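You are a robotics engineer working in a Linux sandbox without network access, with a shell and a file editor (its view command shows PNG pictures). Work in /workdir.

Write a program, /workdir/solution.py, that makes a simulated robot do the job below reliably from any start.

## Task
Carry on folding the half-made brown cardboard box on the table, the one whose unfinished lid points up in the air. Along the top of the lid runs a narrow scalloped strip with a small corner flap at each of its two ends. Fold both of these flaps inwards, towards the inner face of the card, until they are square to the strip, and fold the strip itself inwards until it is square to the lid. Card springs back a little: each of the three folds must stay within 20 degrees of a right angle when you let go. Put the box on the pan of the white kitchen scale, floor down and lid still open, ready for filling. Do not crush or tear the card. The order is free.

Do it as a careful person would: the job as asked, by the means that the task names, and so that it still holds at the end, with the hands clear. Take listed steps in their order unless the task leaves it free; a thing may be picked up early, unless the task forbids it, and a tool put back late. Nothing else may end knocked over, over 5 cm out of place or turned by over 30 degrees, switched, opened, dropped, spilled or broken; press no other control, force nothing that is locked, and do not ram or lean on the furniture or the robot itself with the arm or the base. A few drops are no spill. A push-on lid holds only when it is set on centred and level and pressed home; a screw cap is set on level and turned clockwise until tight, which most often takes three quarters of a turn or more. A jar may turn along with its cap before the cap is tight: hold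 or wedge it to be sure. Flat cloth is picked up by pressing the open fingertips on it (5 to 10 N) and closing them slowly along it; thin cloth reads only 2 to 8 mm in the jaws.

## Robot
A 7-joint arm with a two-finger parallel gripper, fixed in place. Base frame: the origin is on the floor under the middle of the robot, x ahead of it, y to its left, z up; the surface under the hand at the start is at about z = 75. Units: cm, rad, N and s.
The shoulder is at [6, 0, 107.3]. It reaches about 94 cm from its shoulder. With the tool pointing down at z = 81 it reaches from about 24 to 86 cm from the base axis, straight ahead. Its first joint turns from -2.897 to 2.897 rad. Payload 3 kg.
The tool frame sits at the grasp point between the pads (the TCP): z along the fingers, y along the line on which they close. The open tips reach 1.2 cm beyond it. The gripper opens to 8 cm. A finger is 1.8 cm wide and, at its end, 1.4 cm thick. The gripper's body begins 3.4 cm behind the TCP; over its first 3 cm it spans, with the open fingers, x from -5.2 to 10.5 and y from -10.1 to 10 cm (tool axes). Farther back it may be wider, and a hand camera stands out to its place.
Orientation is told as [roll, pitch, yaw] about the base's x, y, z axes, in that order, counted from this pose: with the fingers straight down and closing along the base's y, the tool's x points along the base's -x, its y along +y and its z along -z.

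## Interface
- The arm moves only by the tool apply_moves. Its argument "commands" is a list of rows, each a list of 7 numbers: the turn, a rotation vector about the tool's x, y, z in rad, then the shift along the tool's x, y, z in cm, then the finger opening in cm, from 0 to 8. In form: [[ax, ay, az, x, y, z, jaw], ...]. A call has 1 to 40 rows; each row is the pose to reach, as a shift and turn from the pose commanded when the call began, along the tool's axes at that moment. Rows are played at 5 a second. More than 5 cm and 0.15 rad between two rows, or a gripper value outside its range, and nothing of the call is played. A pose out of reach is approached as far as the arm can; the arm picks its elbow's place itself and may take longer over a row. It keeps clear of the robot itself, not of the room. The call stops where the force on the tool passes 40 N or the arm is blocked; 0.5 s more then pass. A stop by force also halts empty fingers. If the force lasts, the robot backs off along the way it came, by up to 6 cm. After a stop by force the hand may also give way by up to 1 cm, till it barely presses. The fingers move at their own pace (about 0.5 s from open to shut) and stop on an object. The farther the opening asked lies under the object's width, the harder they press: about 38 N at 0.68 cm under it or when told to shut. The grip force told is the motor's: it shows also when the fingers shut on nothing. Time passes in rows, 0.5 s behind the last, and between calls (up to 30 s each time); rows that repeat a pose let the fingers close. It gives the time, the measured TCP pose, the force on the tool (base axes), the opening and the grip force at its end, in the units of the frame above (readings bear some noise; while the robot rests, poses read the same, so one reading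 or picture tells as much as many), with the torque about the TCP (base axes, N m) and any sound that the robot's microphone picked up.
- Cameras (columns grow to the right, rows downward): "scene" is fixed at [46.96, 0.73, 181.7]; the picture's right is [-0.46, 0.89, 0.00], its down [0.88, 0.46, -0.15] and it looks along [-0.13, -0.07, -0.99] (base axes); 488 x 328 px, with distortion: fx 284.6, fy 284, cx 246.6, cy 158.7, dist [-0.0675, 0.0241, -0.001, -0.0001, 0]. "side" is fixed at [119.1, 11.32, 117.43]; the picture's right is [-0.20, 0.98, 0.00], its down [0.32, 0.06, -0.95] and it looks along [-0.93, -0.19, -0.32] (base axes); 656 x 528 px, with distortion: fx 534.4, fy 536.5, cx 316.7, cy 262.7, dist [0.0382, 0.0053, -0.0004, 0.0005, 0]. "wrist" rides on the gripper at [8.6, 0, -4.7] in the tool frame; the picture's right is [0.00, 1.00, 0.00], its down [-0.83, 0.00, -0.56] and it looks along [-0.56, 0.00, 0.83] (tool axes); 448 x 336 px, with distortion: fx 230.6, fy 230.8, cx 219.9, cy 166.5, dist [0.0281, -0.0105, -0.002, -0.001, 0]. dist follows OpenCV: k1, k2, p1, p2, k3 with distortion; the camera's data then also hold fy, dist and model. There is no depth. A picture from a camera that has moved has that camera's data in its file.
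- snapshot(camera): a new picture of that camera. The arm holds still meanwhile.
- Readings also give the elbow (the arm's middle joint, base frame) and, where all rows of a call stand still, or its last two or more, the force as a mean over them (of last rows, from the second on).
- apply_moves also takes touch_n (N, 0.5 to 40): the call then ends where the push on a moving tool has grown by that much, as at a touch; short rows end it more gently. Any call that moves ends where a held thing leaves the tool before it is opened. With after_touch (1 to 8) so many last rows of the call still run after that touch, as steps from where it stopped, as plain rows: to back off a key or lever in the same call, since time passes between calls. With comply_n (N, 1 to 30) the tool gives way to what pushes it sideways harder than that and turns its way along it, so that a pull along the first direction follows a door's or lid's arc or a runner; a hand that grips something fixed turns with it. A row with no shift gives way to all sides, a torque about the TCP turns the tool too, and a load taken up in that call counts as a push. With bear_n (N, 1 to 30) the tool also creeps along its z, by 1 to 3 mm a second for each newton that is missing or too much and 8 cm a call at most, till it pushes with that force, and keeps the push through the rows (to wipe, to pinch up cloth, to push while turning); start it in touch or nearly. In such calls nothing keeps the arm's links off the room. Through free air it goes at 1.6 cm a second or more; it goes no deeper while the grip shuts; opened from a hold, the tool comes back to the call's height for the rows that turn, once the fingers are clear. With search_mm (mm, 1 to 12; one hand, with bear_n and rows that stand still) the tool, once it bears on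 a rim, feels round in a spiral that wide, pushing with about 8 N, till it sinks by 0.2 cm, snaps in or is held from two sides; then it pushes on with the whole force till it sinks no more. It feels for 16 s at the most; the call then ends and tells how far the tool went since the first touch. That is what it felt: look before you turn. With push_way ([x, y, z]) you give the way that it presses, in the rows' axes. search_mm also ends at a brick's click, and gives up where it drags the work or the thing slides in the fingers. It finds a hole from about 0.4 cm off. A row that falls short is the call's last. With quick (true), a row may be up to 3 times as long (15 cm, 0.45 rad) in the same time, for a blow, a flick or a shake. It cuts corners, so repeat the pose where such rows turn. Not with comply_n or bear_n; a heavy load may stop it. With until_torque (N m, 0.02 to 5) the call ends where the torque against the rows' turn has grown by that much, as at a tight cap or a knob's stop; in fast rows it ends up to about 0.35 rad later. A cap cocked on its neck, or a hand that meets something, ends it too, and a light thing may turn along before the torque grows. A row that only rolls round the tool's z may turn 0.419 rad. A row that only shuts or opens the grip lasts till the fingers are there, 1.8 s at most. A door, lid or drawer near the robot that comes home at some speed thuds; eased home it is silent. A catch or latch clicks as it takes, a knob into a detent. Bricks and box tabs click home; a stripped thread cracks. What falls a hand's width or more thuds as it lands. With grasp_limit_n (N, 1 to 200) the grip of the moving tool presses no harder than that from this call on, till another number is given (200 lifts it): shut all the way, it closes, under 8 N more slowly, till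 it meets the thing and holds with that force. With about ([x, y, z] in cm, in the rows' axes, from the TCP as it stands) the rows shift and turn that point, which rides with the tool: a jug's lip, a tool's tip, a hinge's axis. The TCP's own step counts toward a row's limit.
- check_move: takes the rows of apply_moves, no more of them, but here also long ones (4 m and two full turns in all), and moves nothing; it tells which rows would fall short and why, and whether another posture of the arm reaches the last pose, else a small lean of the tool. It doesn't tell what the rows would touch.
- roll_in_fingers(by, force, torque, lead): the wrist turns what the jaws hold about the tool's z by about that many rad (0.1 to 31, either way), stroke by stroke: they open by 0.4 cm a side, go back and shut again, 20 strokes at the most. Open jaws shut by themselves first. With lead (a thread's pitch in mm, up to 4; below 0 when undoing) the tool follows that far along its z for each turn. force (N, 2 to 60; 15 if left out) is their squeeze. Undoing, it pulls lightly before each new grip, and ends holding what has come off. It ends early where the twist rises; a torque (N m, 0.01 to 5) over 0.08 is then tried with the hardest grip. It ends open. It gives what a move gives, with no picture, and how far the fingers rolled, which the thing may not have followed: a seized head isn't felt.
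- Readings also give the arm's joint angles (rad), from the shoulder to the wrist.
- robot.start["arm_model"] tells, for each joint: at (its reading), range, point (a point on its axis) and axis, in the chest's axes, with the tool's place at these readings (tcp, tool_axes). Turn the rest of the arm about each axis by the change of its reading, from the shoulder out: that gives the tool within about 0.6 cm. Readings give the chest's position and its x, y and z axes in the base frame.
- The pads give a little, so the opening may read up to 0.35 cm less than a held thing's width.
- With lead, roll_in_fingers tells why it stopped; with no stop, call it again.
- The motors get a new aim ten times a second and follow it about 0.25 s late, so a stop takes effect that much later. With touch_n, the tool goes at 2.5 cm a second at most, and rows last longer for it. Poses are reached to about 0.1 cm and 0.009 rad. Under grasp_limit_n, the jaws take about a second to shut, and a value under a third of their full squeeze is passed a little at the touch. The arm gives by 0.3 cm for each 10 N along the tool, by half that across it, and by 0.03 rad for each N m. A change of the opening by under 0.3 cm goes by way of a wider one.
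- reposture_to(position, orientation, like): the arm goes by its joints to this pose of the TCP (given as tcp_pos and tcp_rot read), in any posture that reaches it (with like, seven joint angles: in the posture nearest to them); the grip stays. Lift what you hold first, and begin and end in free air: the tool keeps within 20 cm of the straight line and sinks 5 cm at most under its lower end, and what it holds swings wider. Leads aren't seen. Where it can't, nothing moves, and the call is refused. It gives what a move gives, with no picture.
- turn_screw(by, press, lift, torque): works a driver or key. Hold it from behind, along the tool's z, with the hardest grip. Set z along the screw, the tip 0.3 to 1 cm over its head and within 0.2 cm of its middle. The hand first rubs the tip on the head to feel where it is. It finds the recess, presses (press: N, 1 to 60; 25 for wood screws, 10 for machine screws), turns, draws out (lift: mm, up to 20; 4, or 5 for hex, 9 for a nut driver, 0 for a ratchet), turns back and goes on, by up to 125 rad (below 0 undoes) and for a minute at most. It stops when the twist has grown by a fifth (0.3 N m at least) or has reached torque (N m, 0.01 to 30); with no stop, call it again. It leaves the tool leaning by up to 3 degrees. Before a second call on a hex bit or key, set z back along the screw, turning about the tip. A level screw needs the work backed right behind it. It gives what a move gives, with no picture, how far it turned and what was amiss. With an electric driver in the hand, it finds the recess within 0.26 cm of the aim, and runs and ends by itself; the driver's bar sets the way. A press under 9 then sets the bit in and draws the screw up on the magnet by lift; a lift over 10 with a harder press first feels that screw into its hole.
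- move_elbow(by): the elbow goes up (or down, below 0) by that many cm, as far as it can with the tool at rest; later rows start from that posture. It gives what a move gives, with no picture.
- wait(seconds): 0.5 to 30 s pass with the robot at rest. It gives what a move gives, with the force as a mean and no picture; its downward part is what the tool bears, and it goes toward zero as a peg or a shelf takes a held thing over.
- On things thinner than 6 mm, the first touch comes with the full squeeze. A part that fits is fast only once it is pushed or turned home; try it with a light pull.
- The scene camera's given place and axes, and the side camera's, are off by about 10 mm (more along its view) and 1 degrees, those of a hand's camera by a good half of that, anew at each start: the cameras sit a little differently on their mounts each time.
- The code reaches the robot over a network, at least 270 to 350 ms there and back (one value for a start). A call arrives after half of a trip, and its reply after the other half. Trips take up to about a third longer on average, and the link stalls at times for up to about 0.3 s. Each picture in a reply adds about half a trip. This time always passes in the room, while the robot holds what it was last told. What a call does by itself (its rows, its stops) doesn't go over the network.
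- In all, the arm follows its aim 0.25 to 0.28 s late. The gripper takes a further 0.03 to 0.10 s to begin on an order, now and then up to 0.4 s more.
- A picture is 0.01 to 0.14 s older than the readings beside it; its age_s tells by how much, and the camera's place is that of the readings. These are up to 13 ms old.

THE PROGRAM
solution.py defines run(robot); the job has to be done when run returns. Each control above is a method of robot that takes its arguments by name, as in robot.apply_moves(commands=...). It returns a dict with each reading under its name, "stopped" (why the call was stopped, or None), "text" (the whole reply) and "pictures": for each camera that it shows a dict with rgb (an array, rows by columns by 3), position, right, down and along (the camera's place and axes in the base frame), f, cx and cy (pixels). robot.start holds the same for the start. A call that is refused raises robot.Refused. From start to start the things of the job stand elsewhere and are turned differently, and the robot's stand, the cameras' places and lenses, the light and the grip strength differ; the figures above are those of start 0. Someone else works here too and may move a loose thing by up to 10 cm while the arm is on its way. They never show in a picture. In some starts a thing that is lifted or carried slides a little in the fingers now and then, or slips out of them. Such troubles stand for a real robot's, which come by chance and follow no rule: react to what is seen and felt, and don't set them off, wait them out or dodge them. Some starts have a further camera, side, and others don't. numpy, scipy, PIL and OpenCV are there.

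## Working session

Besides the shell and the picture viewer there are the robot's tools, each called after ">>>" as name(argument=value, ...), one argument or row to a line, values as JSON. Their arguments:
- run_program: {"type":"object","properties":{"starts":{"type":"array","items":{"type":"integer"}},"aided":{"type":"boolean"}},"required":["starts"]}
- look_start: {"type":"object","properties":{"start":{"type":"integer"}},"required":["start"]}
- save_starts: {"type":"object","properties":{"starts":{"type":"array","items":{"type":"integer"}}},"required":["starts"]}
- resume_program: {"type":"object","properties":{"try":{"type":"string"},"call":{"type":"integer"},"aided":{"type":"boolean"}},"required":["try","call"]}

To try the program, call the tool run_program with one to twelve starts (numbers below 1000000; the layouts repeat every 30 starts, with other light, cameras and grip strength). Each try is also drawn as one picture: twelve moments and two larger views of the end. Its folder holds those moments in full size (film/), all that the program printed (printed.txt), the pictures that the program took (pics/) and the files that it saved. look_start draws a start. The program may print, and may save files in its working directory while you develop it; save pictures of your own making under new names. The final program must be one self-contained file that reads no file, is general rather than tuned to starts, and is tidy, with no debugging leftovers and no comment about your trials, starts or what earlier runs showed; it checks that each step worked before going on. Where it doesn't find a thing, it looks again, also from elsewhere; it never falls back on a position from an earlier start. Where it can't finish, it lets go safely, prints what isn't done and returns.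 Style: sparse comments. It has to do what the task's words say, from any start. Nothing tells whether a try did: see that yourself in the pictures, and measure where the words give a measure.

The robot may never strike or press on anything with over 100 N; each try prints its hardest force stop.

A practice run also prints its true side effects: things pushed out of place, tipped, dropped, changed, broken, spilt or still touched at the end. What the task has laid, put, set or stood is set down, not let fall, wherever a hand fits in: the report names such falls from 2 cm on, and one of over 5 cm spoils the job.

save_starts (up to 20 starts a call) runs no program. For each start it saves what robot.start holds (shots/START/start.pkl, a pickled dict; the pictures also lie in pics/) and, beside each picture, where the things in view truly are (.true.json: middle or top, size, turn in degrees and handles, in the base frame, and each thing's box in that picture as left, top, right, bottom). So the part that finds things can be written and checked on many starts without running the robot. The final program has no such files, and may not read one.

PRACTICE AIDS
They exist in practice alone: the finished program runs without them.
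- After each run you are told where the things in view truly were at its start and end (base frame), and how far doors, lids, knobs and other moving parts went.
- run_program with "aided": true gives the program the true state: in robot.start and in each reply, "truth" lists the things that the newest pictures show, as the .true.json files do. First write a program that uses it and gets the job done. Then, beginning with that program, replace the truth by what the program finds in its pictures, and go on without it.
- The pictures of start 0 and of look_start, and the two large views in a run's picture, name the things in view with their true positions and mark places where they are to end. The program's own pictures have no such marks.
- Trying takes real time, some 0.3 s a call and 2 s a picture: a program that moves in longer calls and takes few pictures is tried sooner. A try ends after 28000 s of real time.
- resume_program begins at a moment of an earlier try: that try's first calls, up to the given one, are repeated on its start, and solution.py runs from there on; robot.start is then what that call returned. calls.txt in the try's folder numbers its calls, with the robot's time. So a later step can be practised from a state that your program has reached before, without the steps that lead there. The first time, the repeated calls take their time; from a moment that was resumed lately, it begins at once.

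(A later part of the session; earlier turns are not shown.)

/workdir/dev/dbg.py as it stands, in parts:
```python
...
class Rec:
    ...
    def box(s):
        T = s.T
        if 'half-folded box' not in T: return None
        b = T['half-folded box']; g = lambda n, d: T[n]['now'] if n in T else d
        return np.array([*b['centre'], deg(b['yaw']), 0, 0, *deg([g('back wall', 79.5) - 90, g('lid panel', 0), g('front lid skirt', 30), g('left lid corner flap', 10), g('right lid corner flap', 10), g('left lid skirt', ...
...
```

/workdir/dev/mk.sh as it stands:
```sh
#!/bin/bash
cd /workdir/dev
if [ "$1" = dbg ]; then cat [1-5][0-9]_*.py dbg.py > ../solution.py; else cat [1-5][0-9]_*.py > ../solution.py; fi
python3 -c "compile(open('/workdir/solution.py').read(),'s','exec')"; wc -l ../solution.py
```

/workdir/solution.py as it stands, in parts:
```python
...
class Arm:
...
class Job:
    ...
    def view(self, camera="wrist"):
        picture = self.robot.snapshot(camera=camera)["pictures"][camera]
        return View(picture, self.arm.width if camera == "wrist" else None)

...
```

>>> run_program(
  starts=[72,73,75,76,77,78,100,104,276,306],
)

```text
start 72: the program ran to its end; ended at 278 s after 117 calls; force stops 0; side effects: none; picture: runs/106_start72/film.png
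truly, at the start (base frame, cm): right lid corner flap middle [47.7, 17.7, 95.9], turned to 10.0 degrees (shut 90.0, open 0.0); left lid corner flap middle [67.2, 24.7, 95.9], turned to 10.0 degrees (shut 90.0, open 0.0); front lid skirt middle [57.5, 20.9, 96.0], turned to 30.0 degrees (shut 90.0, open 0.0); half-folded box middle [54.6, 29.2, 75.0], turned 110.0 degrees; kitchen scale pan top [29.4, 50.6, 76.8], turned -45.0 degrees; kitchen scale tare button middle [25.9, 39.4, 76.9], slid to -0.0 (shut 0.0, open 0.2); kitchen scale middle [28.1, 49.4, 75.9], turned -45.0 degrees; lid right locking tongue middle [47.6, 16.9, 92.2], turned to -0.0 degrees (shut 11.0, open 0.0)
truly, at the end (base frame, cm): right lid corner flap middle [22.1, 55.0, 93.6], turned to 89.6 degrees (shut 90.0, open 0.0); left lid corner flap middle [33.9, 43.6, 93.6], turned to 89.7 degrees (shut 90.0, open 0.0); front lid skirt middle [28.0, 49.4, 95.8], turned to 81.3 degrees (shut 90.0, open 0.0); half-folded box middle [29.3, 50.7, 76.8], turned 46.0 degrees; kitchen scale pan top [29.4, 50.6, 76.8], turned -45.0 degrees; lid right locking tongue middle [18.6, 55.0, 94.1], turned to 0.0 degrees (shut 11.0, open 0.0); lid panel middle [25.7, 46.9, 89.8], turned to 15.3 degrees (shut 90.0, open 0.0); lid left locking tongue middle [33.9, 40.2, 94.1], turned to 0.0 degrees (shut 11.0, open 0.0); right lid skirt middle [18.1, 54.2, 89.4], turned to 0.1 degrees (shut 90.0, open 0.0); left lid skirt middle [33.2, 39.5, 89.4], turned to 0.1 degrees (shut 90.0, open 0.0); back wall middle [25.0, 46.2, 80.3], turned to 86.2 degrees (shut 90.0, open 0.0); back right corner flap middle [21.3, 53.5, 80.3], turned to 93.0 degrees (shut 90.0, open 0.0); front right locking tongue middle [26.4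, 58.4, 81.4], turned to 25.0 degrees (shut 25.0, open 0.0); right wall middle [23.6, 56.3, 80.1], turned to 90.0 degrees (shut 90.0, open 0.0); back left locking tongue middle [32.6, 42.6, 81.2], turned to 0.0 degrees (shut 25.0, open 0.0); front right corner flap middle [25.8, 58.3, 80.3], turned to 90.0 degrees (shut 90.0, open 0.0)
truly, parts that move: right lid corner flap turns from 90 (shut) to 0 (open) degrees: 10 at the start, 8.8 to 90.3 on the way, 89.6 at the end; left lid corner flap turns from 90 (shut) to 0 (open) degrees: 10 at the start, 10 to 90.1 on the way, 89.7 at the end; front lid skirt turns from 90 (shut) to 0 (open) degrees: 30 at the start, 25.4 to 91.2 on the way, 81.3 at the end; kitchen scale tare button slides from 0 (shut) to 2 (open) mm: -0 at the start, -0 to -0 on the way, -0 at the end; lid right locking tongue turns from 11 (shut) to 0 (open) degrees: -0 at the start, -0 to -0 on the way, 0 at the end; lid panel turns from 90 (shut) to 0 (open) degrees: -0 at the start, -0 to 23.5 on the way, 15.3 at the end; right lid skirt turns from 90 (shut) to 0 (open) degrees: -0 at the start, -0 to 0.1 on the way, 0.1 at the end; lid left locking tongue turns from 11 (shut) to 0 (open) degrees: -0 at the start, -0 to -0 on the way, 0 at the end
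Done: the three folds are square and the box stands on the scale.

start 73: the program ran to its end; ended at 240 s after 104 calls; force stops 0; side effects: none; picture: runs/106_start73/film.png
truly, at the start (base frame, cm): right lid corner flap middle [36.0, 28.7, 95.9], turned to 10.0 degrees (shut 90.0, open 0.0); left lid corner flap middle [41.9, 8.8, 95.9], turned to 10.0 degrees (shut 90.0, open 0.0); front lid skirt middle [38.6, 18.7, 96.0], turned to 30.0 degrees (shut 90.0, open 0.0); half-folded box middle [47.0, 21.2, 75.0], turned 17.0 degrees; kitchen scale pan top [29.3, 50.5, 76.8], turned -45.0 degrees; left lid skirt middle [42.0, 8.7, 87.5], turned to -0.0 degrees (shut 90.0, open 0.0)
truly, at the end (base frame, cm): right lid corner flap middle [22.0, 54.8, 93.6], turned to 89.7 degrees (shut 90.0, open 0.0); left lid corner flap middle [33.8, 43.4, 93.6], turned to 89.8 degrees (shut 90.0, open 0.0); front lid skirt middle [28.0, 49.1, 95.8], turned to 81.3 degrees (shut 90.0, open 0.0); half-folded box middle [29.2, 50.4, 76.8], turned 46.0 degrees; kitchen scale pan top [29.3, 50.5, 76.8], turned -45.0 degrees; lid right locking tongue middle [18.6, 54.7, 94.0], turned to 0.0 degrees (shut 11.0, open 0.0); lid panel middle [25.6, 46.7, 89.8], turned to 15.2 degrees (shut 90.0, open 0.0); lid left locking tongue middle [33.8, 39.9, 94.0], turned to 0.0 degrees (shut 11.0, open 0.0); right lid skirt middle [18.0, 54.0, 89.4], turned to 0.2 degrees (shut 90.0, open 0.0); left lid skirt middle [33.1, 39.3, 89.4], turned to 0.2 degrees (shut 90.0, open 0.0); back right locking tongue middle [21.0, 53.5, 81.2], turned to -0.0 degrees (shut 25.0, open 0.0); back wall middle [24.9, 46.0, 80.3], turned to 86.5 degrees (shut 90.0, open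 0.0); back right corner flap middle [21.2, 53.2, 80.3], turned to 93.0 degrees (shut 90.0, open 0.0); front right locking tongue middle [26.3, 58.1, 81.4], turned to 25.0 degrees (shut 25.0, open 0.0); right wall middle [23.5, 56.0, 80.1], turned to 90.0 degrees (shut 90.0, open 0.0); front right corner flap middle [25.7, 58.1, 80.3], turned to 90.0 degrees (shut 90.0, open 0.0)
truly, parts that move: right lid corner flap turns from 90 (shut) to 0 (open) degrees: 10 at the start, 10 to 89.7 on the way, 89.7 at the end; left lid corner flap turns from 90 (shut) to 0 (open) degrees: 10 at the start, 10 to 90.3 on the way, 89.8 at the end; front lid skirt turns from 90 (shut) to 0 (open) degrees: 30 at the start, 26.8 to 91 on the way, 81.3 at the end; left lid skirt turns from 90 (shut) to 0 (open) degrees: -0 at the start, -0 to 0.2 on the way, 0.2 at the end; lid panel turns from 90 (shut) to 0 (open) degrees: -0 at the start, -0 to 23.1 on the way, 15.2 at the end; back left locking tongue turns from 25 (shut) to 0 (open) degrees: 0 at the start, 0 to 0 on the way, 0 at the end; front left locking tongue turns from 25 (shut) to 0 (open) degrees: 25 at the start, 25 to 25 on the way, 25 at the end; back left corner flap turns from 90 (shut) to 0 (open) degrees: 93 at the start, 93 to 93 on the way, 93 at the end
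Done: the three folds are square and the box stands on the scale.

start 75: the program ran to its end; ended at 242 s after 103 calls; force stops 0; side effects: none; picture: runs/106_start75/film.png
truly, at the start (base frame, cm): right lid corner flap middle [34.0, 37.2, 95.9], turned to 10.0 degrees (shut 90.0, open 0.0); left lid corner flap middle [50.4, 24.5, 95.9], turned to 10.0 degrees (shut 90.0, open 0.0); front lid skirt middle [42.0, 30.5, 96.0], turned to 30.0 degrees (shut 90.0, open 0.0); half-folded box middle [47.4, 37.5, 75.0], turned 52.0 degrees; kitchen scale pan top [40.1, 61.3, 76.8], turned -45.0 degrees; lid right locking tongue middle [33.3, 36.8, 92.2], turned to -0.0 degrees (shut 11.0, open 0.0); right lid skirt middle [34.0, 37.4, 87.5], turned to -0.0 degrees (shut 90.0, open 0.0); lid panel middle [42.2, 30.9, 88.0], turned to -0.0 degrees (shut 90.0, open 0.0); lid left locking tongue middle [50.1, 23.7, 92.2], turned to -0.0 degrees (shut 11.0, open 0.0); back right locking tongue middle [38.9, 39.6, 79.4], turned to -0.0 degrees (shut 25.0, open 0.0); back right corner flap middle [38.8, 39.1, 78.8], turned to 93.0 degrees (shut 90.0, open 0.0); front right locking tongue middle [43.6, 44.8, 79.6], turned to 25.0 degrees (shut 25.0, open 0.0); right wall middle [41.0, 42.4, 78.3], turned to 90.0 degrees (shut 90.0, open 0.0); left lid skirt middle [50.6, 24.5, 87.5], turned to -0.0 degrees (shut 90.0, open 0.0); front right corner flap middle [43.1, 44.7, 78.5], turned to 90.0 degrees (shut 90.0, open 0.0); back wall middle [43.3, 32.2, 78.5], turned to 79.5 degrees (shut 90.0, open 0.0)
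truly, at the end (base frame, cm): right lid corner flap middle [47.1, 56.8, 93.7], turned to 89.3 degrees (shut 90.0, open 0.0); left lid corner flap middle [35.6, 68.5, 93.7], turned to 89.5 degrees (shut 90.0, open 0.0); front lid skirt middle [41.3, 62.6, 95.8], turned to 80.7 degrees (shut 90.0, open 0.0); half-folded box middle [39.9, 61.3, 76.8], turned -136.0 degrees; kitchen scale pan top [40.1, 61.3, 76.8], turned -45.0 degrees; lid right locking tongue middle [50.5, 56.8, 94.1], turned to 0.0 degrees (shut 11.0, open 0.0); lid left locking tongue middle [35.6, 72.0, 94.1], turned to 0.0 degrees (shut 11.0, open 0.0); lid panel middle [43.6, 64.9, 89.9], turned to 13.8 degrees (shut 90.0, open 0.0); right lid skirt middle [51.1, 57.5, 89.4], turned to 0.2 degrees (shut 90.0, open 0.0); left lid skirt middle [36.3, 72.5, 89.4], turned to 0.2 degrees (shut 90.0, open 0.0); front right locking tongue middle [42.6, 53.5, 81.4], turned to 25.0 degrees (shut 25.0, open 0.0); back wall middle [44.3, 65.6, 80.3], turned to 87.1 degrees (shut 90.0, open 0.0); back right corner flap middle [47.8, 58.2, 80.3], turned to 93.0 degrees (shut 90.0, open 0.0); back left locking tongue middle [36.8, 69.5, 81.2], turned to 0.0 degrees (shut 25.0, open 0.0); right wall middle [45.5, 55.6, 80.1], turned to 90.0 degrees (shut 90.0, open 0.0); front right corner flap middle [43.2, 53.5, 80.3], turned to 90.0 degrees (shut 90.0, open 0.0)
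truly, parts that move: right lid corner flap turns from 90 (shut) to 0 (open) degrees: 10 at the start, 10 to 90.6 on the way, 89.3 at the end; left lid corner flap turns from 90 (shut) to 0 (open) degrees: 10 at the start, 9 to 89.6 on the way, 89.5 at the end; front lid skirt turns from 90 (shut) to 0 (open) degrees: 30 at the start, 23 to 91.2 on the way, 80.7 at the end; lid right locking tongue turns from 11 (shut) to 0 (open) degrees: -0 at the start, -0 to -0 on the way, 0 at the end; right lid skirt turns from 90 (shut) to 0 (open) degrees: -0 at the start, -0 to 0.2 on the way, 0.2 at the end; lid panel turns from 90 (shut) to 0 (open) degrees: -0 at the start, -0 to 22.4 on the way, 13.8 at the end; lid left locking tongue turns from 11 (shut) to 0 (open) degrees: -0 at the start, -0 to -0 on the way, 0 at the end; back right locking tongue turns from 25 (shut) to 0 (open) degrees: -0 at the start, -0 to -0 on the way, -0 at the end
Done: the three folds are square and the box stands on the scale.

start 76: the program ran to its end; ended at 272 s after 117 calls; force stops 0; side effects: none; picture: runs/106_start76/film.png
truly, at the start (base frame, cm): right lid corner flap middle [39.0, 39.1, 95.9], turned to 10.0 degrees (shut 90.0, open 0.0); left lid corner flap middle [18.9, 34.5, 95.9], turned to 10.0 degrees (shut 90.0, open 0.0); front lid skirt middle [28.9, 37.1, 96.0], turned to 30.0 degrees (shut 90.0, open 0.0); half-folded box middle [30.8, 28.6, 75.0], turned -77.0 degrees; kitchen scale pan top [43.7, 63.5, 76.8], turned -45.0 degrees; lid left locking tongue middle [18.4, 35.2, 92.2], turned to -0.0 degrees (shut 11.0, open 0.0); left lid skirt middle [18.7, 34.3, 87.5], turned to -0.0 degrees (shut 90.0, open 0.0); lid panel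 middle [29.0, 36.8, 88.0], turned to -0.0 degrees (shut 90.0, open 0.0); lid right locking tongue middle [39.2, 39.9, 92.2], turned to -0.0 degrees (shut 11.0, open 0.0); right lid skirt middle [39.3, 39.0, 87.5], turned to -0.0 degrees (shut 90.0, open 0.0); back left corner flap middle [22.4, 30.7, 78.8], turned to 93.0 degrees (shut 90.0, open 0.0); back wall middle [29.4, 35.0, 78.5], turned to 79.5 degrees (shut 90.0, open 0.0); left wall middle [23.0, 26.8, 78.3], turned to 90.0 degrees (shut 90.0, open 0.0); front left locking tongue middle [24.3, 23.5, 79.6], turned to 25.0 degrees (shut 25.0, open 0.0); back right locking tongue middle [37.9, 33.8, 79.4], turned to -0.0 degrees (shut 25.0, open 0.0); front left corner flap middle [23.9, 23.8, 78.5], turned to 90.0 degrees (shut 90.0, open 0.0)
truly, at the end (base frame, cm): right lid corner flap middle [51.1, 59.2, 93.9], turned to 89.4 degrees (shut 90.0, open 0.0); left lid corner flap middle [39.4, 70.8, 93.9], turned to 90.3 degrees (shut 90.0, open 0.0); front lid skirt middle [45.3, 65.1, 96.0], turned to 79.7 degrees (shut 90.0, open 0.0); half-folded box middle [43.7, 63.4, 76.8], turned -135.0 degrees; kitchen scale pan top [43.7, 63.5, 76.8], turned -45.0 degrees; lid right locking tongue middle [54.6, 59.3, 94.1], turned to 0.0 degrees (shut 11.0, open 0.0); lid left locking tongue middle [39.4, 74.3, 94.1], turned to 0.0 degrees (shut 11.0, open 0.0); lid panel middle [47.5, 67.3, 89.9], turned to 11.5 degrees (shut 90.0, open 0.0); right lid skirt middle [55.0, 59.9, 89.4], turned to 0.1 degrees (shut 90.0, open 0.0); left lid skirt middle [40.0, 74.7, 89.4], turned to 0.1 degrees (shut 90.0, open 0.0); back right locking tongue middle [51.8, 60.3, 81.2], turned to 0.0 degrees (shut 25.0, open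 0.0); back wall middle [48.0, 67.8, 80.3], turned to 87.3 degrees (shut 90.0, open 0.0); back right corner flap middle [51.6, 60.5, 80.3], turned to 93.0 degrees (shut 90.0, open 0.0); front right corner flap middle [47.1, 55.7, 80.3], turned to 90.0 degrees (shut 90.0, open 0.0); right wall middle [49.4, 57.8, 80.1], turned to 90.0 degrees (shut 90.0, open 0.0); front left locking tongue middle [35.9, 66.2, 81.4], turned to 25.0 degrees (shut 25.0, open 0.0)
truly, parts that move: right lid corner flap turns from 90 (shut) to 0 (open) degrees: 10 at the start, 9.7 to 90.2 on the way, 89.4 at the end; left lid corner flap turns from 90 (shut) to 0 (open) degrees: 10 at the start, 10 to 90.7 on the way, 90.3 at the end; front lid skirt turns from 90 (shut) to 0 (open) degrees: 30 at the start, 21.3 to 91.3 on the way, 79.7 at the end; lid left locking tongue turns from 11 (shut) to 0 (open) degrees: -0 at the start, -0 to -0 on the way, 0 at the end; left lid skirt turns from 90 (shut) to 0 (open) degrees: -0 at the start, -0 to 0.1 on the way, 0.1 at the end; lid panel turns from 90 (shut) to 0 (open) degrees: -0 at the start, -0 to 20.8 on the way, 11.5 at the end; lid right locking tongue turns from 11 (shut) to 0 (open) degrees: -0 at the start, -0 to -0 on the way, 0 at the end; right lid skirt turns from 90 (shut) to 0 (open) degrees: -0 at the start, -0 to 0.1 on the way, 0.1 at the end
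Done: the three folds are square and the box stands on the scale.

start 77: the program ran to its end; ended at 250 s after 104 calls; force stops 0; side effects: none; picture: runs/106_start77/film.png
truly, at the start (base frame, cm): right lid corner flap middle [46.9, 21.8, 95.9], turned to 10.0 degrees (shut 90.0, open 0.0); left lid corner flap middle [55.3, 2.9, 95.9], turned to 10.0 degrees (shut 90.0, open 0.0); front lid skirt middle [50.8, 12.2, 96.0], turned to 30.0 degrees (shut 90.0, open 0.0); half-folded box middle [58.8, 15.7, 75.0], turned 24.0 degrees; kitchen scale pan top [38.7, 45.8, 76.8], turned -45.0 degrees; lid left locking tongue middle [54.7, 2.3, 92.2], turned to -0.0 degrees (shut 11.0, open 0.0); left lid skirt middle [55.5, 2.7, 87.5], turned to -0.0 degrees (shut 90.0, open 0.0)
truly, at the end (base frame, cm): right lid corner flap middle [31.5, 50.0, 93.8], turned to 90.5 degrees (shut 90.0, open 0.0); left lid corner flap middle [43.1, 38.4, 93.8], turned to 89.5 degrees (shut 90.0, open 0.0); front lid skirt middle [37.2, 44.2, 95.9], turned to 80.3 degrees (shut 90.0, open 0.0); half-folded box middle [38.8, 45.7, 76.8], turned 45.0 degrees; kitchen scale pan top [38.7, 45.8, 76.8], turned -45.0 degrees; lid right locking tongue middle [28.0, 50.0, 94.1], turned to 0.0 degrees (shut 11.0, open 0.0); lid panel middle [35.0, 41.9, 89.9], turned to 12.7 degrees (shut 90.0, open 0.0); right lid skirt middle [27.5, 49.3, 89.4], turned to 0.1 degrees (shut 90.0, open 0.0); lid left locking tongue middle [43.0, 34.9, 94.1], turned to 0.0 degrees (shut 11.0, open 0.0); left lid skirt middle [42.4, 34.4, 89.4], turned to 0.1 degrees (shut 90.0, open 0.0); back right corner flap middle [30.8, 48.7, 80.3], turned to 93.0 degrees (shut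 90.0, open 0.0); back wall middle [34.4, 41.3, 80.3], turned to 87.0 degrees (shut 90.0, open 0.0); front right locking tongue middle [36.0, 53.4, 81.4], turned to 25.0 degrees (shut 25.0, open 0.0); right wall middle [33.1, 51.4, 80.1], turned to 90.0 degrees (shut 90.0, open 0.0); front right corner flap middle [35.4, 53.4, 80.3], turned to 90.0 degrees (shut 90.0, open 0.0); back left locking tongue middle [42.0, 37.6, 81.2], turned to -0.0 degrees (shut 25.0, open 0.0)
truly, parts that move: right lid corner flap turns from 90 (shut) to 0 (open) degrees: 10 at the start, 10 to 91.8 on the way, 90.5 at the end; left lid corner flap turns from 90 (shut) to 0 (open) degrees: 10 at the start, 10 to 89.8 on the way, 89.5 at the end; front lid skirt turns from 90 (shut) to 0 (open) degrees: 30 at the start, 29.1 to 91.3 on the way, 80.3 at the end; lid left locking tongue turns from 11 (shut) to 0 (open) degrees: -0 at the start, -0 to -0 on the way, 0 at the end; left lid skirt turns from 90 (shut) to 0 (open) degrees: -0 at the start, -0 to 0.1 on the way, 0.1 at the end; lid panel turns from 90 (shut) to 0 (open) degrees: -0 at the start, -0 to 21.3 on the way, 12.7 at the end; lid right locking tongue turns from 11 (shut) to 0 (open) degrees: -0 at the start, -0 to -0 on the way, 0 at the end; back left locking tongue turns from 25 (shut) to 0 (open) degrees: 0 at the start, 0 to 0 on the way, -0 at the end
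Done: the three folds are square and the box stands on the scale.

start 78: the program ran to its end; ended at 610 s after 233 calls; force stops 0; side effects: none; picture: runs/106_start78/film.png
truly, at the start (base frame, cm): right lid corner flap middle [45.7, 24.6, 95.9], turned to 10.0 degrees (shut 90.0, open 0.0); left lid corner flap middle [58.1, 8.0, 95.9], turned to 10.0 degrees (shut 90.0, open 0.0); front lid skirt middle [51.6, 16.1, 96.0], turned to 30.0 degrees (shut 90.0, open 0.0); half-folded box middle [58.7, 21.4, 75.0], turned 37.0 degrees; kitchen scale pan top [41.6, 55.8, 76.8], turned -45.0 degrees; lid left locking tongue middle [57.7, 7.3, 92.2], turned to -0.0 degrees (shut 11.0, open 0.0); lid right locking tongue middle [45.0, 24.4, 92.2], turned to -0.0 degrees (shut 11.0, open 0.0); lid panel middle [52.0, 16.3, 88.0], turned to -0.0 degrees (shut 90.0, open 0.0); left lid skirt middle [58.3, 7.9, 87.5], turned to -0.0 degrees (shut 90.0, open 0.0); right lid skirt middle [45.7, 24.8, 87.5], turned to -0.0 degrees (shut 90.0, open 0.0); back wall middle [53.4, 17.4, 78.5], turned to 79.5 degrees (shut 90.0, open 0.0); back right locking tongue middle [51.1, 25.7, 79.4], turned to -0.0 degrees (shut 25.0, open 0.0); back left corner flap middle [60.1, 12.8, 78.8], turned to 93.0 degrees (shut 90.0, open 0.0); back right corner flap middle [50.9, 25.1, 78.8], turned to 93.0 degrees (shut 90.0, open 0.0); front left locking tongue middle [65.9, 17.5, 79.6], turned to 25.0 degrees (shut 25.0, open 0.0); front right locking tongue middle [57.0, 29.4, 79.6], turned to 25.0 degrees (shut 25.0, open 0.0)
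truly, at the end (base frame, cm): right lid corner flap middle [48.8, 51.4, 93.6], turned to 89.4 degrees (shut 90.0, open 0.0); left lid corner flap middle [37.2, 63.2, 93.6], turned to 89.1 degrees (shut 90.0, open 0.0); front lid skirt middle [42.9, 57.2, 95.7], turned to 80.6 degrees (shut 90.0, open 0.0); half-folded box middle [41.7, 56.0, 76.8], turned -136.0 degrees; kitchen scale pan top [41.6, 55.8, 76.8], turned -45.0 degrees; lid right locking tongue middle [52.2, 51.4, 94.0], turned to 0.0 degrees (shut 11.0, open 0.0); lid left locking tongue middle [37.3, 66.6, 94.0], turned to 0.0 degrees (shut 11.0, open 0.0); lid panel middle [45.4, 59.7, 89.8], turned to 16.7 degrees (shut 90.0, open 0.0); right lid skirt middle [52.8, 52.2, 89.4], turned to 0.3 degrees (shut 90.0, open 0.0); left lid skirt middle [38.1, 67.2, 89.4], turned to 0.3 degrees (shut 90.0, open 0.0); back right locking tongue middle [49.8, 52.7, 81.2], turned to -0.0 degrees (shut 25.0, open 0.0); front right locking tongue middle [44.4, 48.2, 81.4], turned to 25.0 degrees (shut 25.0, open 0.0); back wall middle [46.1, 60.4, 80.3], turned to 85.5 degrees (shut 90.0, open 0.0); back right corner flap middle [49.6, 53.0, 80.4], turned to 93.0 degrees (shut 90.0, open 0.0); right wall middle [47.3, 50.3, 80.1], turned to 90.0 degrees (shut 90.0, open 0.0); front left locking tongue middle [33.9, 58.8, 81.4], turned to 25.0 degrees (shut 25.0, open 0.0)
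truly, parts that move: right lid corner flap turns from 90 (shut) to 0 (open) degrees: 10 at the start, 10 to 89.6 on the way, 89.4 at the end; left lid corner flap turns from 90 (shut) to 0 (open) degrees: 10 at the start, 10 to 89.9 on the way, 89.1 at the end; front lid skirt turns from 90 (shut) to 0 (open) degrees: 30 at the start, 28.2 to 91.2 on the way, 80.6 at the end; lid left locking tongue turns from 11 (shut) to 0 (open) degrees: -0 at the start, -0 to -0 on the way, 0 at the end; lid right locking tongue turns from 11 (shut) to 0 (open) degrees: -0 at the start, -0 to -0 on the way, 0 at the end; lid panel turns from 90 (shut) to 0 (open) degrees: -0 at the start, -0 to 25.1 on the way, 16.7 at the end; left lid skirt turns from 90 (shut) to 0 (open) degrees: -0 at the start, -0 to 0.3 on the way, 0.3 at the end; right lid skirt turns from 90 (shut) to 0 (open) degrees: -0 at the start, -0 to 0.3 on the way, 0.3 at the end
Looking again, as the box met something on its way.
Looking again, as the box met something on its way.
Looking again, as the box met something on its way.
Done: the three folds are square and the box stands on the scale.

start 100: the program ran to its end; ended at 230 s after 103 calls; force stops 0; side effects: none; picture: runs/106_start100/film.png
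truly, at the start (base frame, cm): right lid corner flap middle [20.7, 23.2, 95.9], turned to 10.0 degrees (shut 90.0, open 0.0); left lid corner flap middle [38.8, 13.1, 95.9], turned to 10.0 degrees (shut 90.0, open 0.0); front lid skirt middle [29.6, 17.8, 96.0], turned to 30.0 degrees (shut 90.0, open 0.0); half-folded box middle [33.9, 25.5, 75.0], turned 61.0 degrees; kitchen scale pan top [29.9, 51.1, 76.8], turned -45.0 degrees; lid left locking tongue middle [38.7, 12.3, 92.2], turned to -0.0 degrees (shut 11.0, open 0.0); left lid skirt middle [39.0, 13.2, 87.5], turned to -0.0 degrees (shut 90.0, open 0.0); lid panel middle [29.8, 18.2, 88.0], turned to -0.0 degrees (shut 90.0, open 0.0); back left corner flap middle [38.7, 18.3, 78.8], turned to 93.0 degrees (shut 90.0, open 0.0); lid right locking tongue middle [20.1, 22.7, 92.2], turned to -0.0 degrees (shut 11.0, open 0.0); front left locking tongue middle [42.1, 25.0, 79.6], turned to 25.0 degrees (shut 25.0, open 0.0); left wall middle [40.9, 21.6, 78.3], turned to 90.0 degrees (shut 90.0, open 0.0); front left corner flap middle [42.2, 24.4, 78.5], turned to 90.0 degrees (shut 90.0, open 0.0)
truly, at the end (base frame, cm): right lid corner flap middle [22.6, 55.5, 93.8], turned to 89.5 degrees (shut 90.0, open 0.0); left lid corner flap middle [34.1, 43.8, 93.8], turned to 90.4 degrees (shut 90.0, open 0.0); front lid skirt middle [28.3, 49.7, 96.0], turned to 81.4 degrees (shut 90.0, open 0.0); half-folded box middle [30.0, 51.3, 76.8], turned 45.0 degrees; kitchen scale pan top [29.9, 51.1, 76.8], turned -45.0 degrees; lid right locking tongue middle [19.1, 55.5, 94.1], turned to 0.0 degrees (shut 11.0, open 0.0); lid panel middle [26.1, 47.5, 89.9], turned to 11.9 degrees (shut 90.0, open 0.0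); lid left locking tongue middle [34.1, 40.4, 94.1], turned to 0.0 degrees (shut 11.0, open 0.0); right lid skirt middle [18.7, 54.9, 89.4], turned to 0.1 degrees (shut 90.0, open 0.0); left lid skirt middle [33.5, 39.9, 89.4], turned to 0.1 degrees (shut 90.0, open 0.0); back right locking tongue middle [21.9, 54.5, 81.2], turned to -0.0 degrees (shut 25.0, open 0.0); back wall middle [25.6, 46.9, 80.3], turned to 87.1 degrees (shut 90.0, open 0.0); back right corner flap middle [22.1, 54.3, 80.3], turned to 93.0 degrees (shut 90.0, open 0.0); front right locking tongue middle [27.2, 59.0, 81.4], turned to 25.0 degrees (shut 25.0, open 0.0); right wall middle [24.4, 57.0, 80.1], turned to 90.0 degrees (shut 90.0, open 0.0); front right corner flap middle [26.7, 59.0, 80.3], turned to 90.0 degrees (shut 90.0, open 0.0)
truly, parts that move: right lid corner flap turns from 90 (shut) to 0 (open) degrees: 10 at the start, 10 to 90.5 on the way, 89.5 at the end; left lid corner flap turns from 90 (shut) to 0 (open) degrees: 10 at the start, 9.8 to 90.9 on the way, 90.4 at the end; front lid skirt turns from 90 (shut) to 0 (open) degrees: 30 at the start, 28.1 to 91.3 on the way, 81.4 at the end; lid left locking tongue turns from 11 (shut) to 0 (open) degrees: -0 at the start, -0 to -0 on the way, 0 at the end; left lid skirt turns from 90 (shut) to 0 (open) degrees: -0 at the start, -0 to 0.1 on the way, 0.1 at the end; lid panel turns from 90 (shut) to 0 (open) degrees: -0 at the start, -0 to 20.8 on the way, 11.9 at the end; back left corner flap turns from 90 (shut) to 0 (open) degrees: 93 at the start, 93 to 93 on the way, 93 at the end; lid right locking tongue turns from 11 (shut) to 0 (open) degrees: -0 at the start, -0 to -0 on the way, 0 at the end
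Done: the three folds are square and the box stands on the scale.

start 104: the program ran to its end; ended at 305 s after 132 calls; force stops 0; side effects: none; picture: runs/106_start104/film.png
truly, at the start (base frame, cm): right lid corner flap middle [25.3, 18.0, 95.9], turned to 10.0 degrees (shut 90.0, open 0.0); left lid corner flap middle [41.6, 30.8, 95.9], turned to 10.0 degrees (shut 90.0, open 0.0); front lid skirt middle [33.7, 24.1, 96.0], turned to 30.0 degrees (shut 90.0, open 0.0); half-folded box middle [28.2, 31.0, 75.0], turned 128.0 degrees; kitchen scale pan top [40.3, 54.4, 76.8], turned -45.0 degrees; lid left locking tongue middle [42.2, 30.4, 92.2], turned to -0.0 degrees (shut 11.0, open 0.0); lid right locking tongue middle [25.6, 17.3, 92.2], turned to -0.0 degrees (shut 11.0, open 0.0); lid panel middle [33.4, 24.5, 88.0], turned to -0.0 degrees (shut 90.0, open 0.0); left lid skirt middle [41.6, 31.0, 87.5], turned to -0.0 degrees (shut 90.0, open 0.0); right lid skirt middle [25.1, 18.0, 87.5], turned to -0.0 degrees (shut 90.0, open 0.0); back wall middle [32.3, 25.8, 78.5], turned to 79.5 degrees (shut 90.0, open 0.0); back left corner flap middle [36.7, 32.7, 78.8], turned to 93.0 degrees (shut 90.0, open 0.0); back right locking tongue middle [24.1, 23.3, 79.4], turned to -0.0 degrees (shut 25.0, open 0.0); back right corner flap middle [24.6, 23.2, 78.8], turned to 93.0 degrees (shut 90.0, open 0.0); left wall middle [34.5, 36.0, 78.3], turned to 90.0 degrees (shut 90.0, open 0.0); front left locking tongue middle [31.9, 38.4, 79.6], turned to 25.0 degrees (shut 25.0, open 0.0)
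truly, at the end (base frame, cm): right lid corner flap middle [33.3, 58.9, 93.6], turned to 88.6 degrees (shut 90.0, open 0.0); left lid corner flap middle [44.6, 47.0, 93.6], turned to 91.0 degrees (shut 90.0, open 0.0); front lid skirt middle [39.0, 52.9, 95.8], turned to 78.4 degrees (shut 90.0, open 0.0); half-folded box middle [40.3, 54.1, 76.8], turned 43.0 degrees; kitchen scale pan top [40.3, 54.4, 76.8], turned -45.0 degrees; lid right locking tongue middle [29.9, 58.8, 94.0], turned to 0.0 degrees (shut 11.0, open 0.0); lid panel middle [36.5, 50.5, 89.8], turned to 17.2 degrees (shut 90.0, open 0.0); lid left locking tongue middle [44.5, 43.4, 94.0], turned to 0.0 degrees (shut 11.0, open 0.0); right lid skirt middle [29.2, 58.1, 89.4], turned to 0.2 degrees (shut 90.0, open 0.0); left lid skirt middle [43.7, 42.8, 89.4], turned to 0.2 degrees (shut 90.0, open 0.0); back right locking tongue middle [32.3, 57.5, 81.2], turned to 0.0 degrees (shut 25.0, open 0.0); back wall middle [35.8, 49.8, 80.3], turned to 85.2 degrees (shut 90.0, open 0.0); back right corner flap middle [32.4, 57.2, 80.4], turned to 93.0 degrees (shut 90.0, open 0.0); front right locking tongue middle [37.7, 61.9, 81.4], turned to 25.0 degrees (shut 25.0, open 0.0); right wall middle [34.8, 59.9, 80.1], turned to 90.0 degrees (shut 90.0, open 0.0); front right corner flap middle [37.2, 61.9, 80.3], turned to 89.9 degrees (shut 90.0, open 0.0)
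truly, parts that move: right lid corner flap turns from 90 (shut) to 0 (open) degrees: 10 at the start, 9.5 to 88.9 on the way, 88.6 at the end; left lid corner flap turns from 90 (shut) to 0 (open) degrees: 10 at the start, 10 to 91 on the way, 91 at the end; front lid skirt turns from 90 (shut) to 0 (open) degrees: 30 at the start, 24.9 to 88.8 on the way, 78.4 at the end; lid left locking tongue turns from 11 (shut) to 0 (open) degrees: -0 at the start, -0 to -0 on the way, 0 at the end; lid right locking tongue turns from 11 (shut) to 0 (open) degrees: -0 at the start, -0 to -0 on the way, 0 at the end; lid panel turns from 90 (shut) to 0 (open) degrees: -0 at the start, -0 to 27.9 on the way, 17.2 at the end; left lid skirt turns from 90 (shut) to 0 (open) degrees: -0 at the start, -0 to 0.2 on the way, 0.2 at the end; right lid skirt turns from 90 (shut) to 0 (open) degrees: -0 at the start, -0 to 0.2 on the way, 0.2 at the end
Done: the three folds are square and the box stands on the scale.

start 276: the program ran to its end; ended at 259 s after 109 calls; force stops 0; side effects: none; picture: runs/106_start276/film.png
truly, at the start (base frame, cm): right lid corner flap middle [42.5, 60.6, 95.9], turned to 10.0 degrees (shut 90.0, open 0.0); left lid corner flap middle [49.1, 41.0, 95.9], turned to 10.0 degrees (shut 90.0, open 0.0); front lid skirt middle [45.5, 50.7, 96.0], turned to 30.0 degrees (shut 90.0, open 0.0); half-folded box middle [53.8, 53.5, 75.0], turned 19.0 degrees; kitchen scale pan top [25.0, 74.7, 76.8], turned 0.0 degrees; lid right locking tongue middle [41.7, 60.6, 92.2], turned to -0.0 degrees (shut 11.0, open 0.0)
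truly, at the end (base frame, cm): right lid corner flap middle [26.7, 66.5, 93.6], turned to 90.1 degrees (shut 90.0, open 0.0); left lid corner flap middle [26.8, 82.9, 93.6], turned to 89.8 degrees (shut 90.0, open 0.0); front lid skirt middle [26.7, 74.7, 95.8], turned to 81.2 degrees (shut 90.0, open 0.0); half-folded box middle [24.4, 74.7, 76.8], turned 180.0 degrees; kitchen scale pan top [25.0, 74.7, 76.8], turned 0.0 degrees; lid right locking tongue middle [29.1, 64.1, 94.0], turned to 0.0 degrees (shut 11.0, open 0.0); right lid skirt middle [30.0, 64.2, 89.4], turned to 0.1 degrees (shut 90.0, open 0.0); lid panel middle [30.0, 74.7, 89.8], turned to 17.4 degrees (shut 90.0, open 0.0); lid left locking tongue middle [29.2, 85.3, 94.0], turned to 0.0 degrees (shut 11.0, open 0.0); front right locking tongue middle [20.8, 67.3, 81.4], turned to 25.0 degrees (shut 25.0, open 0.0); left lid skirt middle [30.1, 85.2, 89.4], turned to 0.2 degrees (shut 90.0, open 0.0); front right corner flap middle [21.2, 66.9, 80.3], turned to 90.0 degrees (shut 90.0, open 0.0); back right locking tongue middle [27.8, 66.7, 81.2], turned to 0.0 degrees (shut 25.0, open 0.0); right wall middle [24.3, 66.7, 80.1], turned to 90.0 degrees (shut 90.0, open 0.0); back right corner flap middle [28.0, 67.0, 80.5], turned to 93.0 degrees (shut 90.0, open 0.0); front wall middle [18.4, 74.7, 80.3], turned to 90.0 degrees (shut 90.0, open 0.0)
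truly, parts that move: right lid corner flap turns from 90 (shut) to 0 (open) degrees: 10 at the start, 7.6 to 90.1 on the way, 90.1 at the end; left lid corner flap turns from 90 (shut) to 0 (open) degrees: 10 at the start, 9.9 to 90.2 on the way, 89.8 at the end; front lid skirt turns from 90 (shut) to 0 (open) degrees: 30 at the start, 26.7 to 91.1 on the way, 81.2 at the end; lid right locking tongue turns from 11 (shut) to 0 (open) degrees: -0 at the start, -0 to -0 on the way, 0 at the end; lid left locking tongue turns from 11 (shut) to 0 (open) degrees: -0 at the start, -0 to -0 on the way, 0 at the end; lid panel turns from 90 (shut) to 0 (open) degrees: -0 at the start, -0 to 23.2 on the way, 17.4 at the end; right lid skirt turns from 90 (shut) to 0 (open) degrees: -0 at the start, -0.1 to 0.1 on the way, 0.1 at the end; left lid skirt turns from 90 (shut) to 0 (open) degrees: -0 at the start, -0 to 0.2 on the way, 0.2 at the end
Done: the three folds are square and the box stands on the scale.

start 306: the program ran to its end; ended at 294 s after 123 calls; force stops 0; side effects: none; picture: runs/106_start306/film.png
truly, at the start (base frame, cm): right lid corner flap middle [42.5, 60.6, 95.9], turned to 10.0 degrees (shut 90.0, open 0.0); left lid corner flap middle [49.1, 41.0, 95.9], turned to 10.0 degrees (shut 90.0, open 0.0); front lid skirt middle [45.5, 50.7, 96.0], turned to 30.0 degrees (shut 90.0, open 0.0); half-folded box middle [53.8, 53.5, 75.0], turned 19.0 degrees; kitchen scale pan top [25.0, 74.7, 76.8], turned 0.0 degrees; lid left locking tongue middle [48.5, 40.5, 92.2], turned to -0.0 degrees (shut 11.0, open 0.0)
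truly, at the end (base frame, cm): right lid corner flap middle [29.1, 66.7, 94.1], turned to 89.5 degrees (shut 90.0, open 0.0); left lid corner flap middle [28.9, 83.1, 94.1], turned to 90.0 degrees (shut 90.0, open 0.0); front lid skirt middle [29.3, 74.9, 96.3], turned to 83.8 degrees (shut 90.0, open 0.0); half-folded box middle [24.1, 74.8, 76.8], turned -179.0 degrees; kitchen scale pan top [25.0, 74.7, 76.8], turned 0.0 degrees; lid right locking tongue middle [31.5, 64.3, 94.2], turned to 0.0 degrees (shut 11.0, open 0.0); right lid skirt middle [31.4, 64.4, 89.4], turned to 0.0 degrees (shut 90.0, open 0.0); lid panel middle [31.3, 74.9, 89.9], turned to 9.3 degrees (shut 90.0, open 0.0); lid left locking tongue middle [31.3, 85.5, 94.2], turned to 0.0 degrees (shut 11.0, open 0.0); front right locking tongue middle [20.6, 67.4, 81.4], turned to 25.0 degrees (shut 25.0, open 0.0); front right corner flap middle [21.1, 67.0, 80.3], turned to 90.0 degrees (shut 90.0, open 0.0); back right locking tongue middle [27.6, 66.9, 81.2], turned to 0.0 degrees (shut 25.0, open 0.0); left lid skirt middle [31.2, 85.4, 89.4], turned to 0.1 degrees (shut 90.0, open 0.0); right wall middle [24.1, 66.8, 80.1], turned to 90.0 degrees (shut 90.0, open 0.0); back right corner flap middle [28.1, 67.2, 80.6], turned to 93.0 degrees (shut 90.0, open 0.0); front wall middle [18.1, 74.8, 80.3], turned to 90.0 degrees (shut 90.0, open 0.0)
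truly, parts that move: right lid corner flap turns from 90 (shut) to 0 (open) degrees: 10 at the start, 9.1 to 89.5 on the way, 89.5 at the end; left lid corner flap turns from 90 (shut) to 0 (open) degrees: 10 at the start, 10 to 91 on the way, 90 at the end; front lid skirt turns from 90 (shut) to 0 (open) degrees: 30 at the start, 26.9 to 91.3 on the way, 83.8 at the end; lid left locking tongue turns from 11 (shut) to 0 (open) degrees: -0 at the start, -0 to -0 on the way, 0 at the end; left lid skirt turns from 90 (shut) to 0 (open) degrees: -0 at the start, -0 to 0.1 on the way, 0.1 at the end; lid panel turns from 90 (shut) to 0 (open) degrees: -0 at the start, -0 to 18.8 on the way, 9.3 at the end; back left corner flap turns from 90 (shut) to 0 (open) degrees: 93 at the start, 93 to 93 on the way, 93 at the end; lid right locking tongue turns from 11 (shut) to 0 (open) degrees: -0 at the start, -0 to -0 on the way, 0 at the end
Done: the three folds are square and the box stands on the scale.
```

```bash
cd /workdir; cmp solution.py dev/final_v3.py && echo "solution is v3"; ls runs/106_start78 runs/106_start78/film; sed -n 86,112p runs/106_start78/calls.txt | tr '\n' ';'; echo; grep -c "met something on its way\.$" runs/*/printed.txt | grep -v ':0'
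```

```text
solution is v3
runs/106_start78:
calls.txt
film
film.png
pics
printed.txt
solution.py

runs/106_start78/film:
00_0s.png
01_31s.png
02_59s.png
03_96s.png
04_126s.png
05_162s.png
06_193s.png
07_248s.png
08_310s.png
09_400s.png
10_505s.png
11_610s.png
86 197.9 s apply_moves;87 199.4 s apply_moves;88 203.1 s apply_moves;89 212.0 s apply_moves;90 213.2 s apply_moves;91 222.1 s apply_moves;92 223.6 s apply_moves;93 226.5 s apply_moves;94 228.1 s apply_moves;95 230.8 s apply_moves;96 235.5 s apply_moves;97 236.8 s apply_moves;98 239.3 s reposture_to;99 239.7 s snapshot;100 243.6 s reposture_to;101 243.9 s snapshot;102 248.1 s reposture_to;103 248.6 s snapshot;104 253.9 s reposture_to;105 255.2 s apply_moves;106 255.5 s check_move;107 255.9 s snapshot;108 262.2 s apply_moves;109 264.4 s apply_moves;110 265.6 s apply_moves;111 268.9 s reposture_to;112 270.5 s apply_moves;
runs/044_start12/printed.txt:2
runs/060_start31/printed.txt:1
runs/069_start38/printed.txt:1
runs/070_start54/printed.txt:1
runs/070_start66/printed.txt:1
runs/079_start54/printed.txt:1
runs/081_start54/printed.txt:2
runs/086_start2/printed.txt:1
runs/086_start39/printed.txt:1
runs/086_start41/printed.txt:1
runs/086_start57/printed.txt:1
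runs/090_start49/printed.txt:2
runs/090_start50/printed.txt:2
runs/093_start62/printed.txt:1
runs/106_start78/printed.txt:3
```

View /workdir/runs/106_start78/film.png

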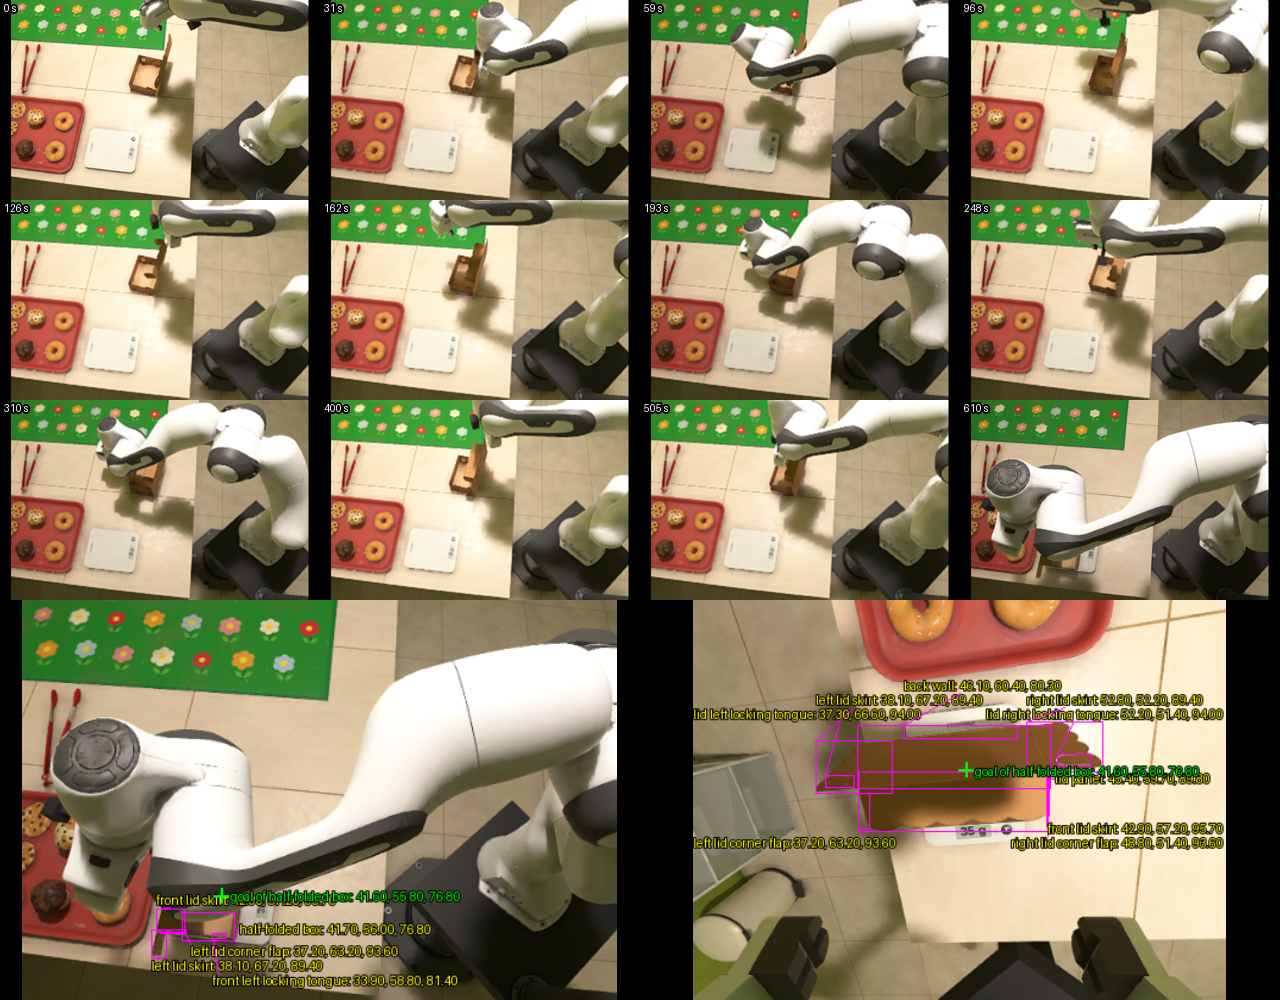

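```bash
cd /workdir/dev; cat > touchlog.py <<'E'
_co = Job.carry_over
def _carry(j, carry):
    r = j.robot; plain = r.r.apply_moves; base = Arm.call
    def call(s, control, **k):
        o = base(s, control, **k)
        print('   c', r.n, len(k.get('commands', [])), k.get('touch_n'), 't', o['t'], o['tcp_pos'], 'F', o['wrist_force'], 'T', o['wrist_torque'], 'w', o['grip_width'], o['finger_force'], (o['stopped'] or '')[:110])
        if o['stopped']:
            j.view('scene'); b = r.T['half-folded box']; print('     box', b['centre'], b['yaw'], b['tilt'], b['foot_top_z'], np.degrees(r.box()[6:9]))
        return o
    Arm.call = call
    try: _co(j, carry)
    finally: Arm.call = base
Job.carry_over = _carry
E
./mk.sh dbg; cat touchlog.py >> ../solution.py; for r in 093_start62 090_start49 090_start50; do echo $r; grep -n -B1 -A1 snapshot ../runs/$r/calls.txt >/dev/null; done
```

```text
1293 ../solution.py
093_start62
090_start49
090_start50
```

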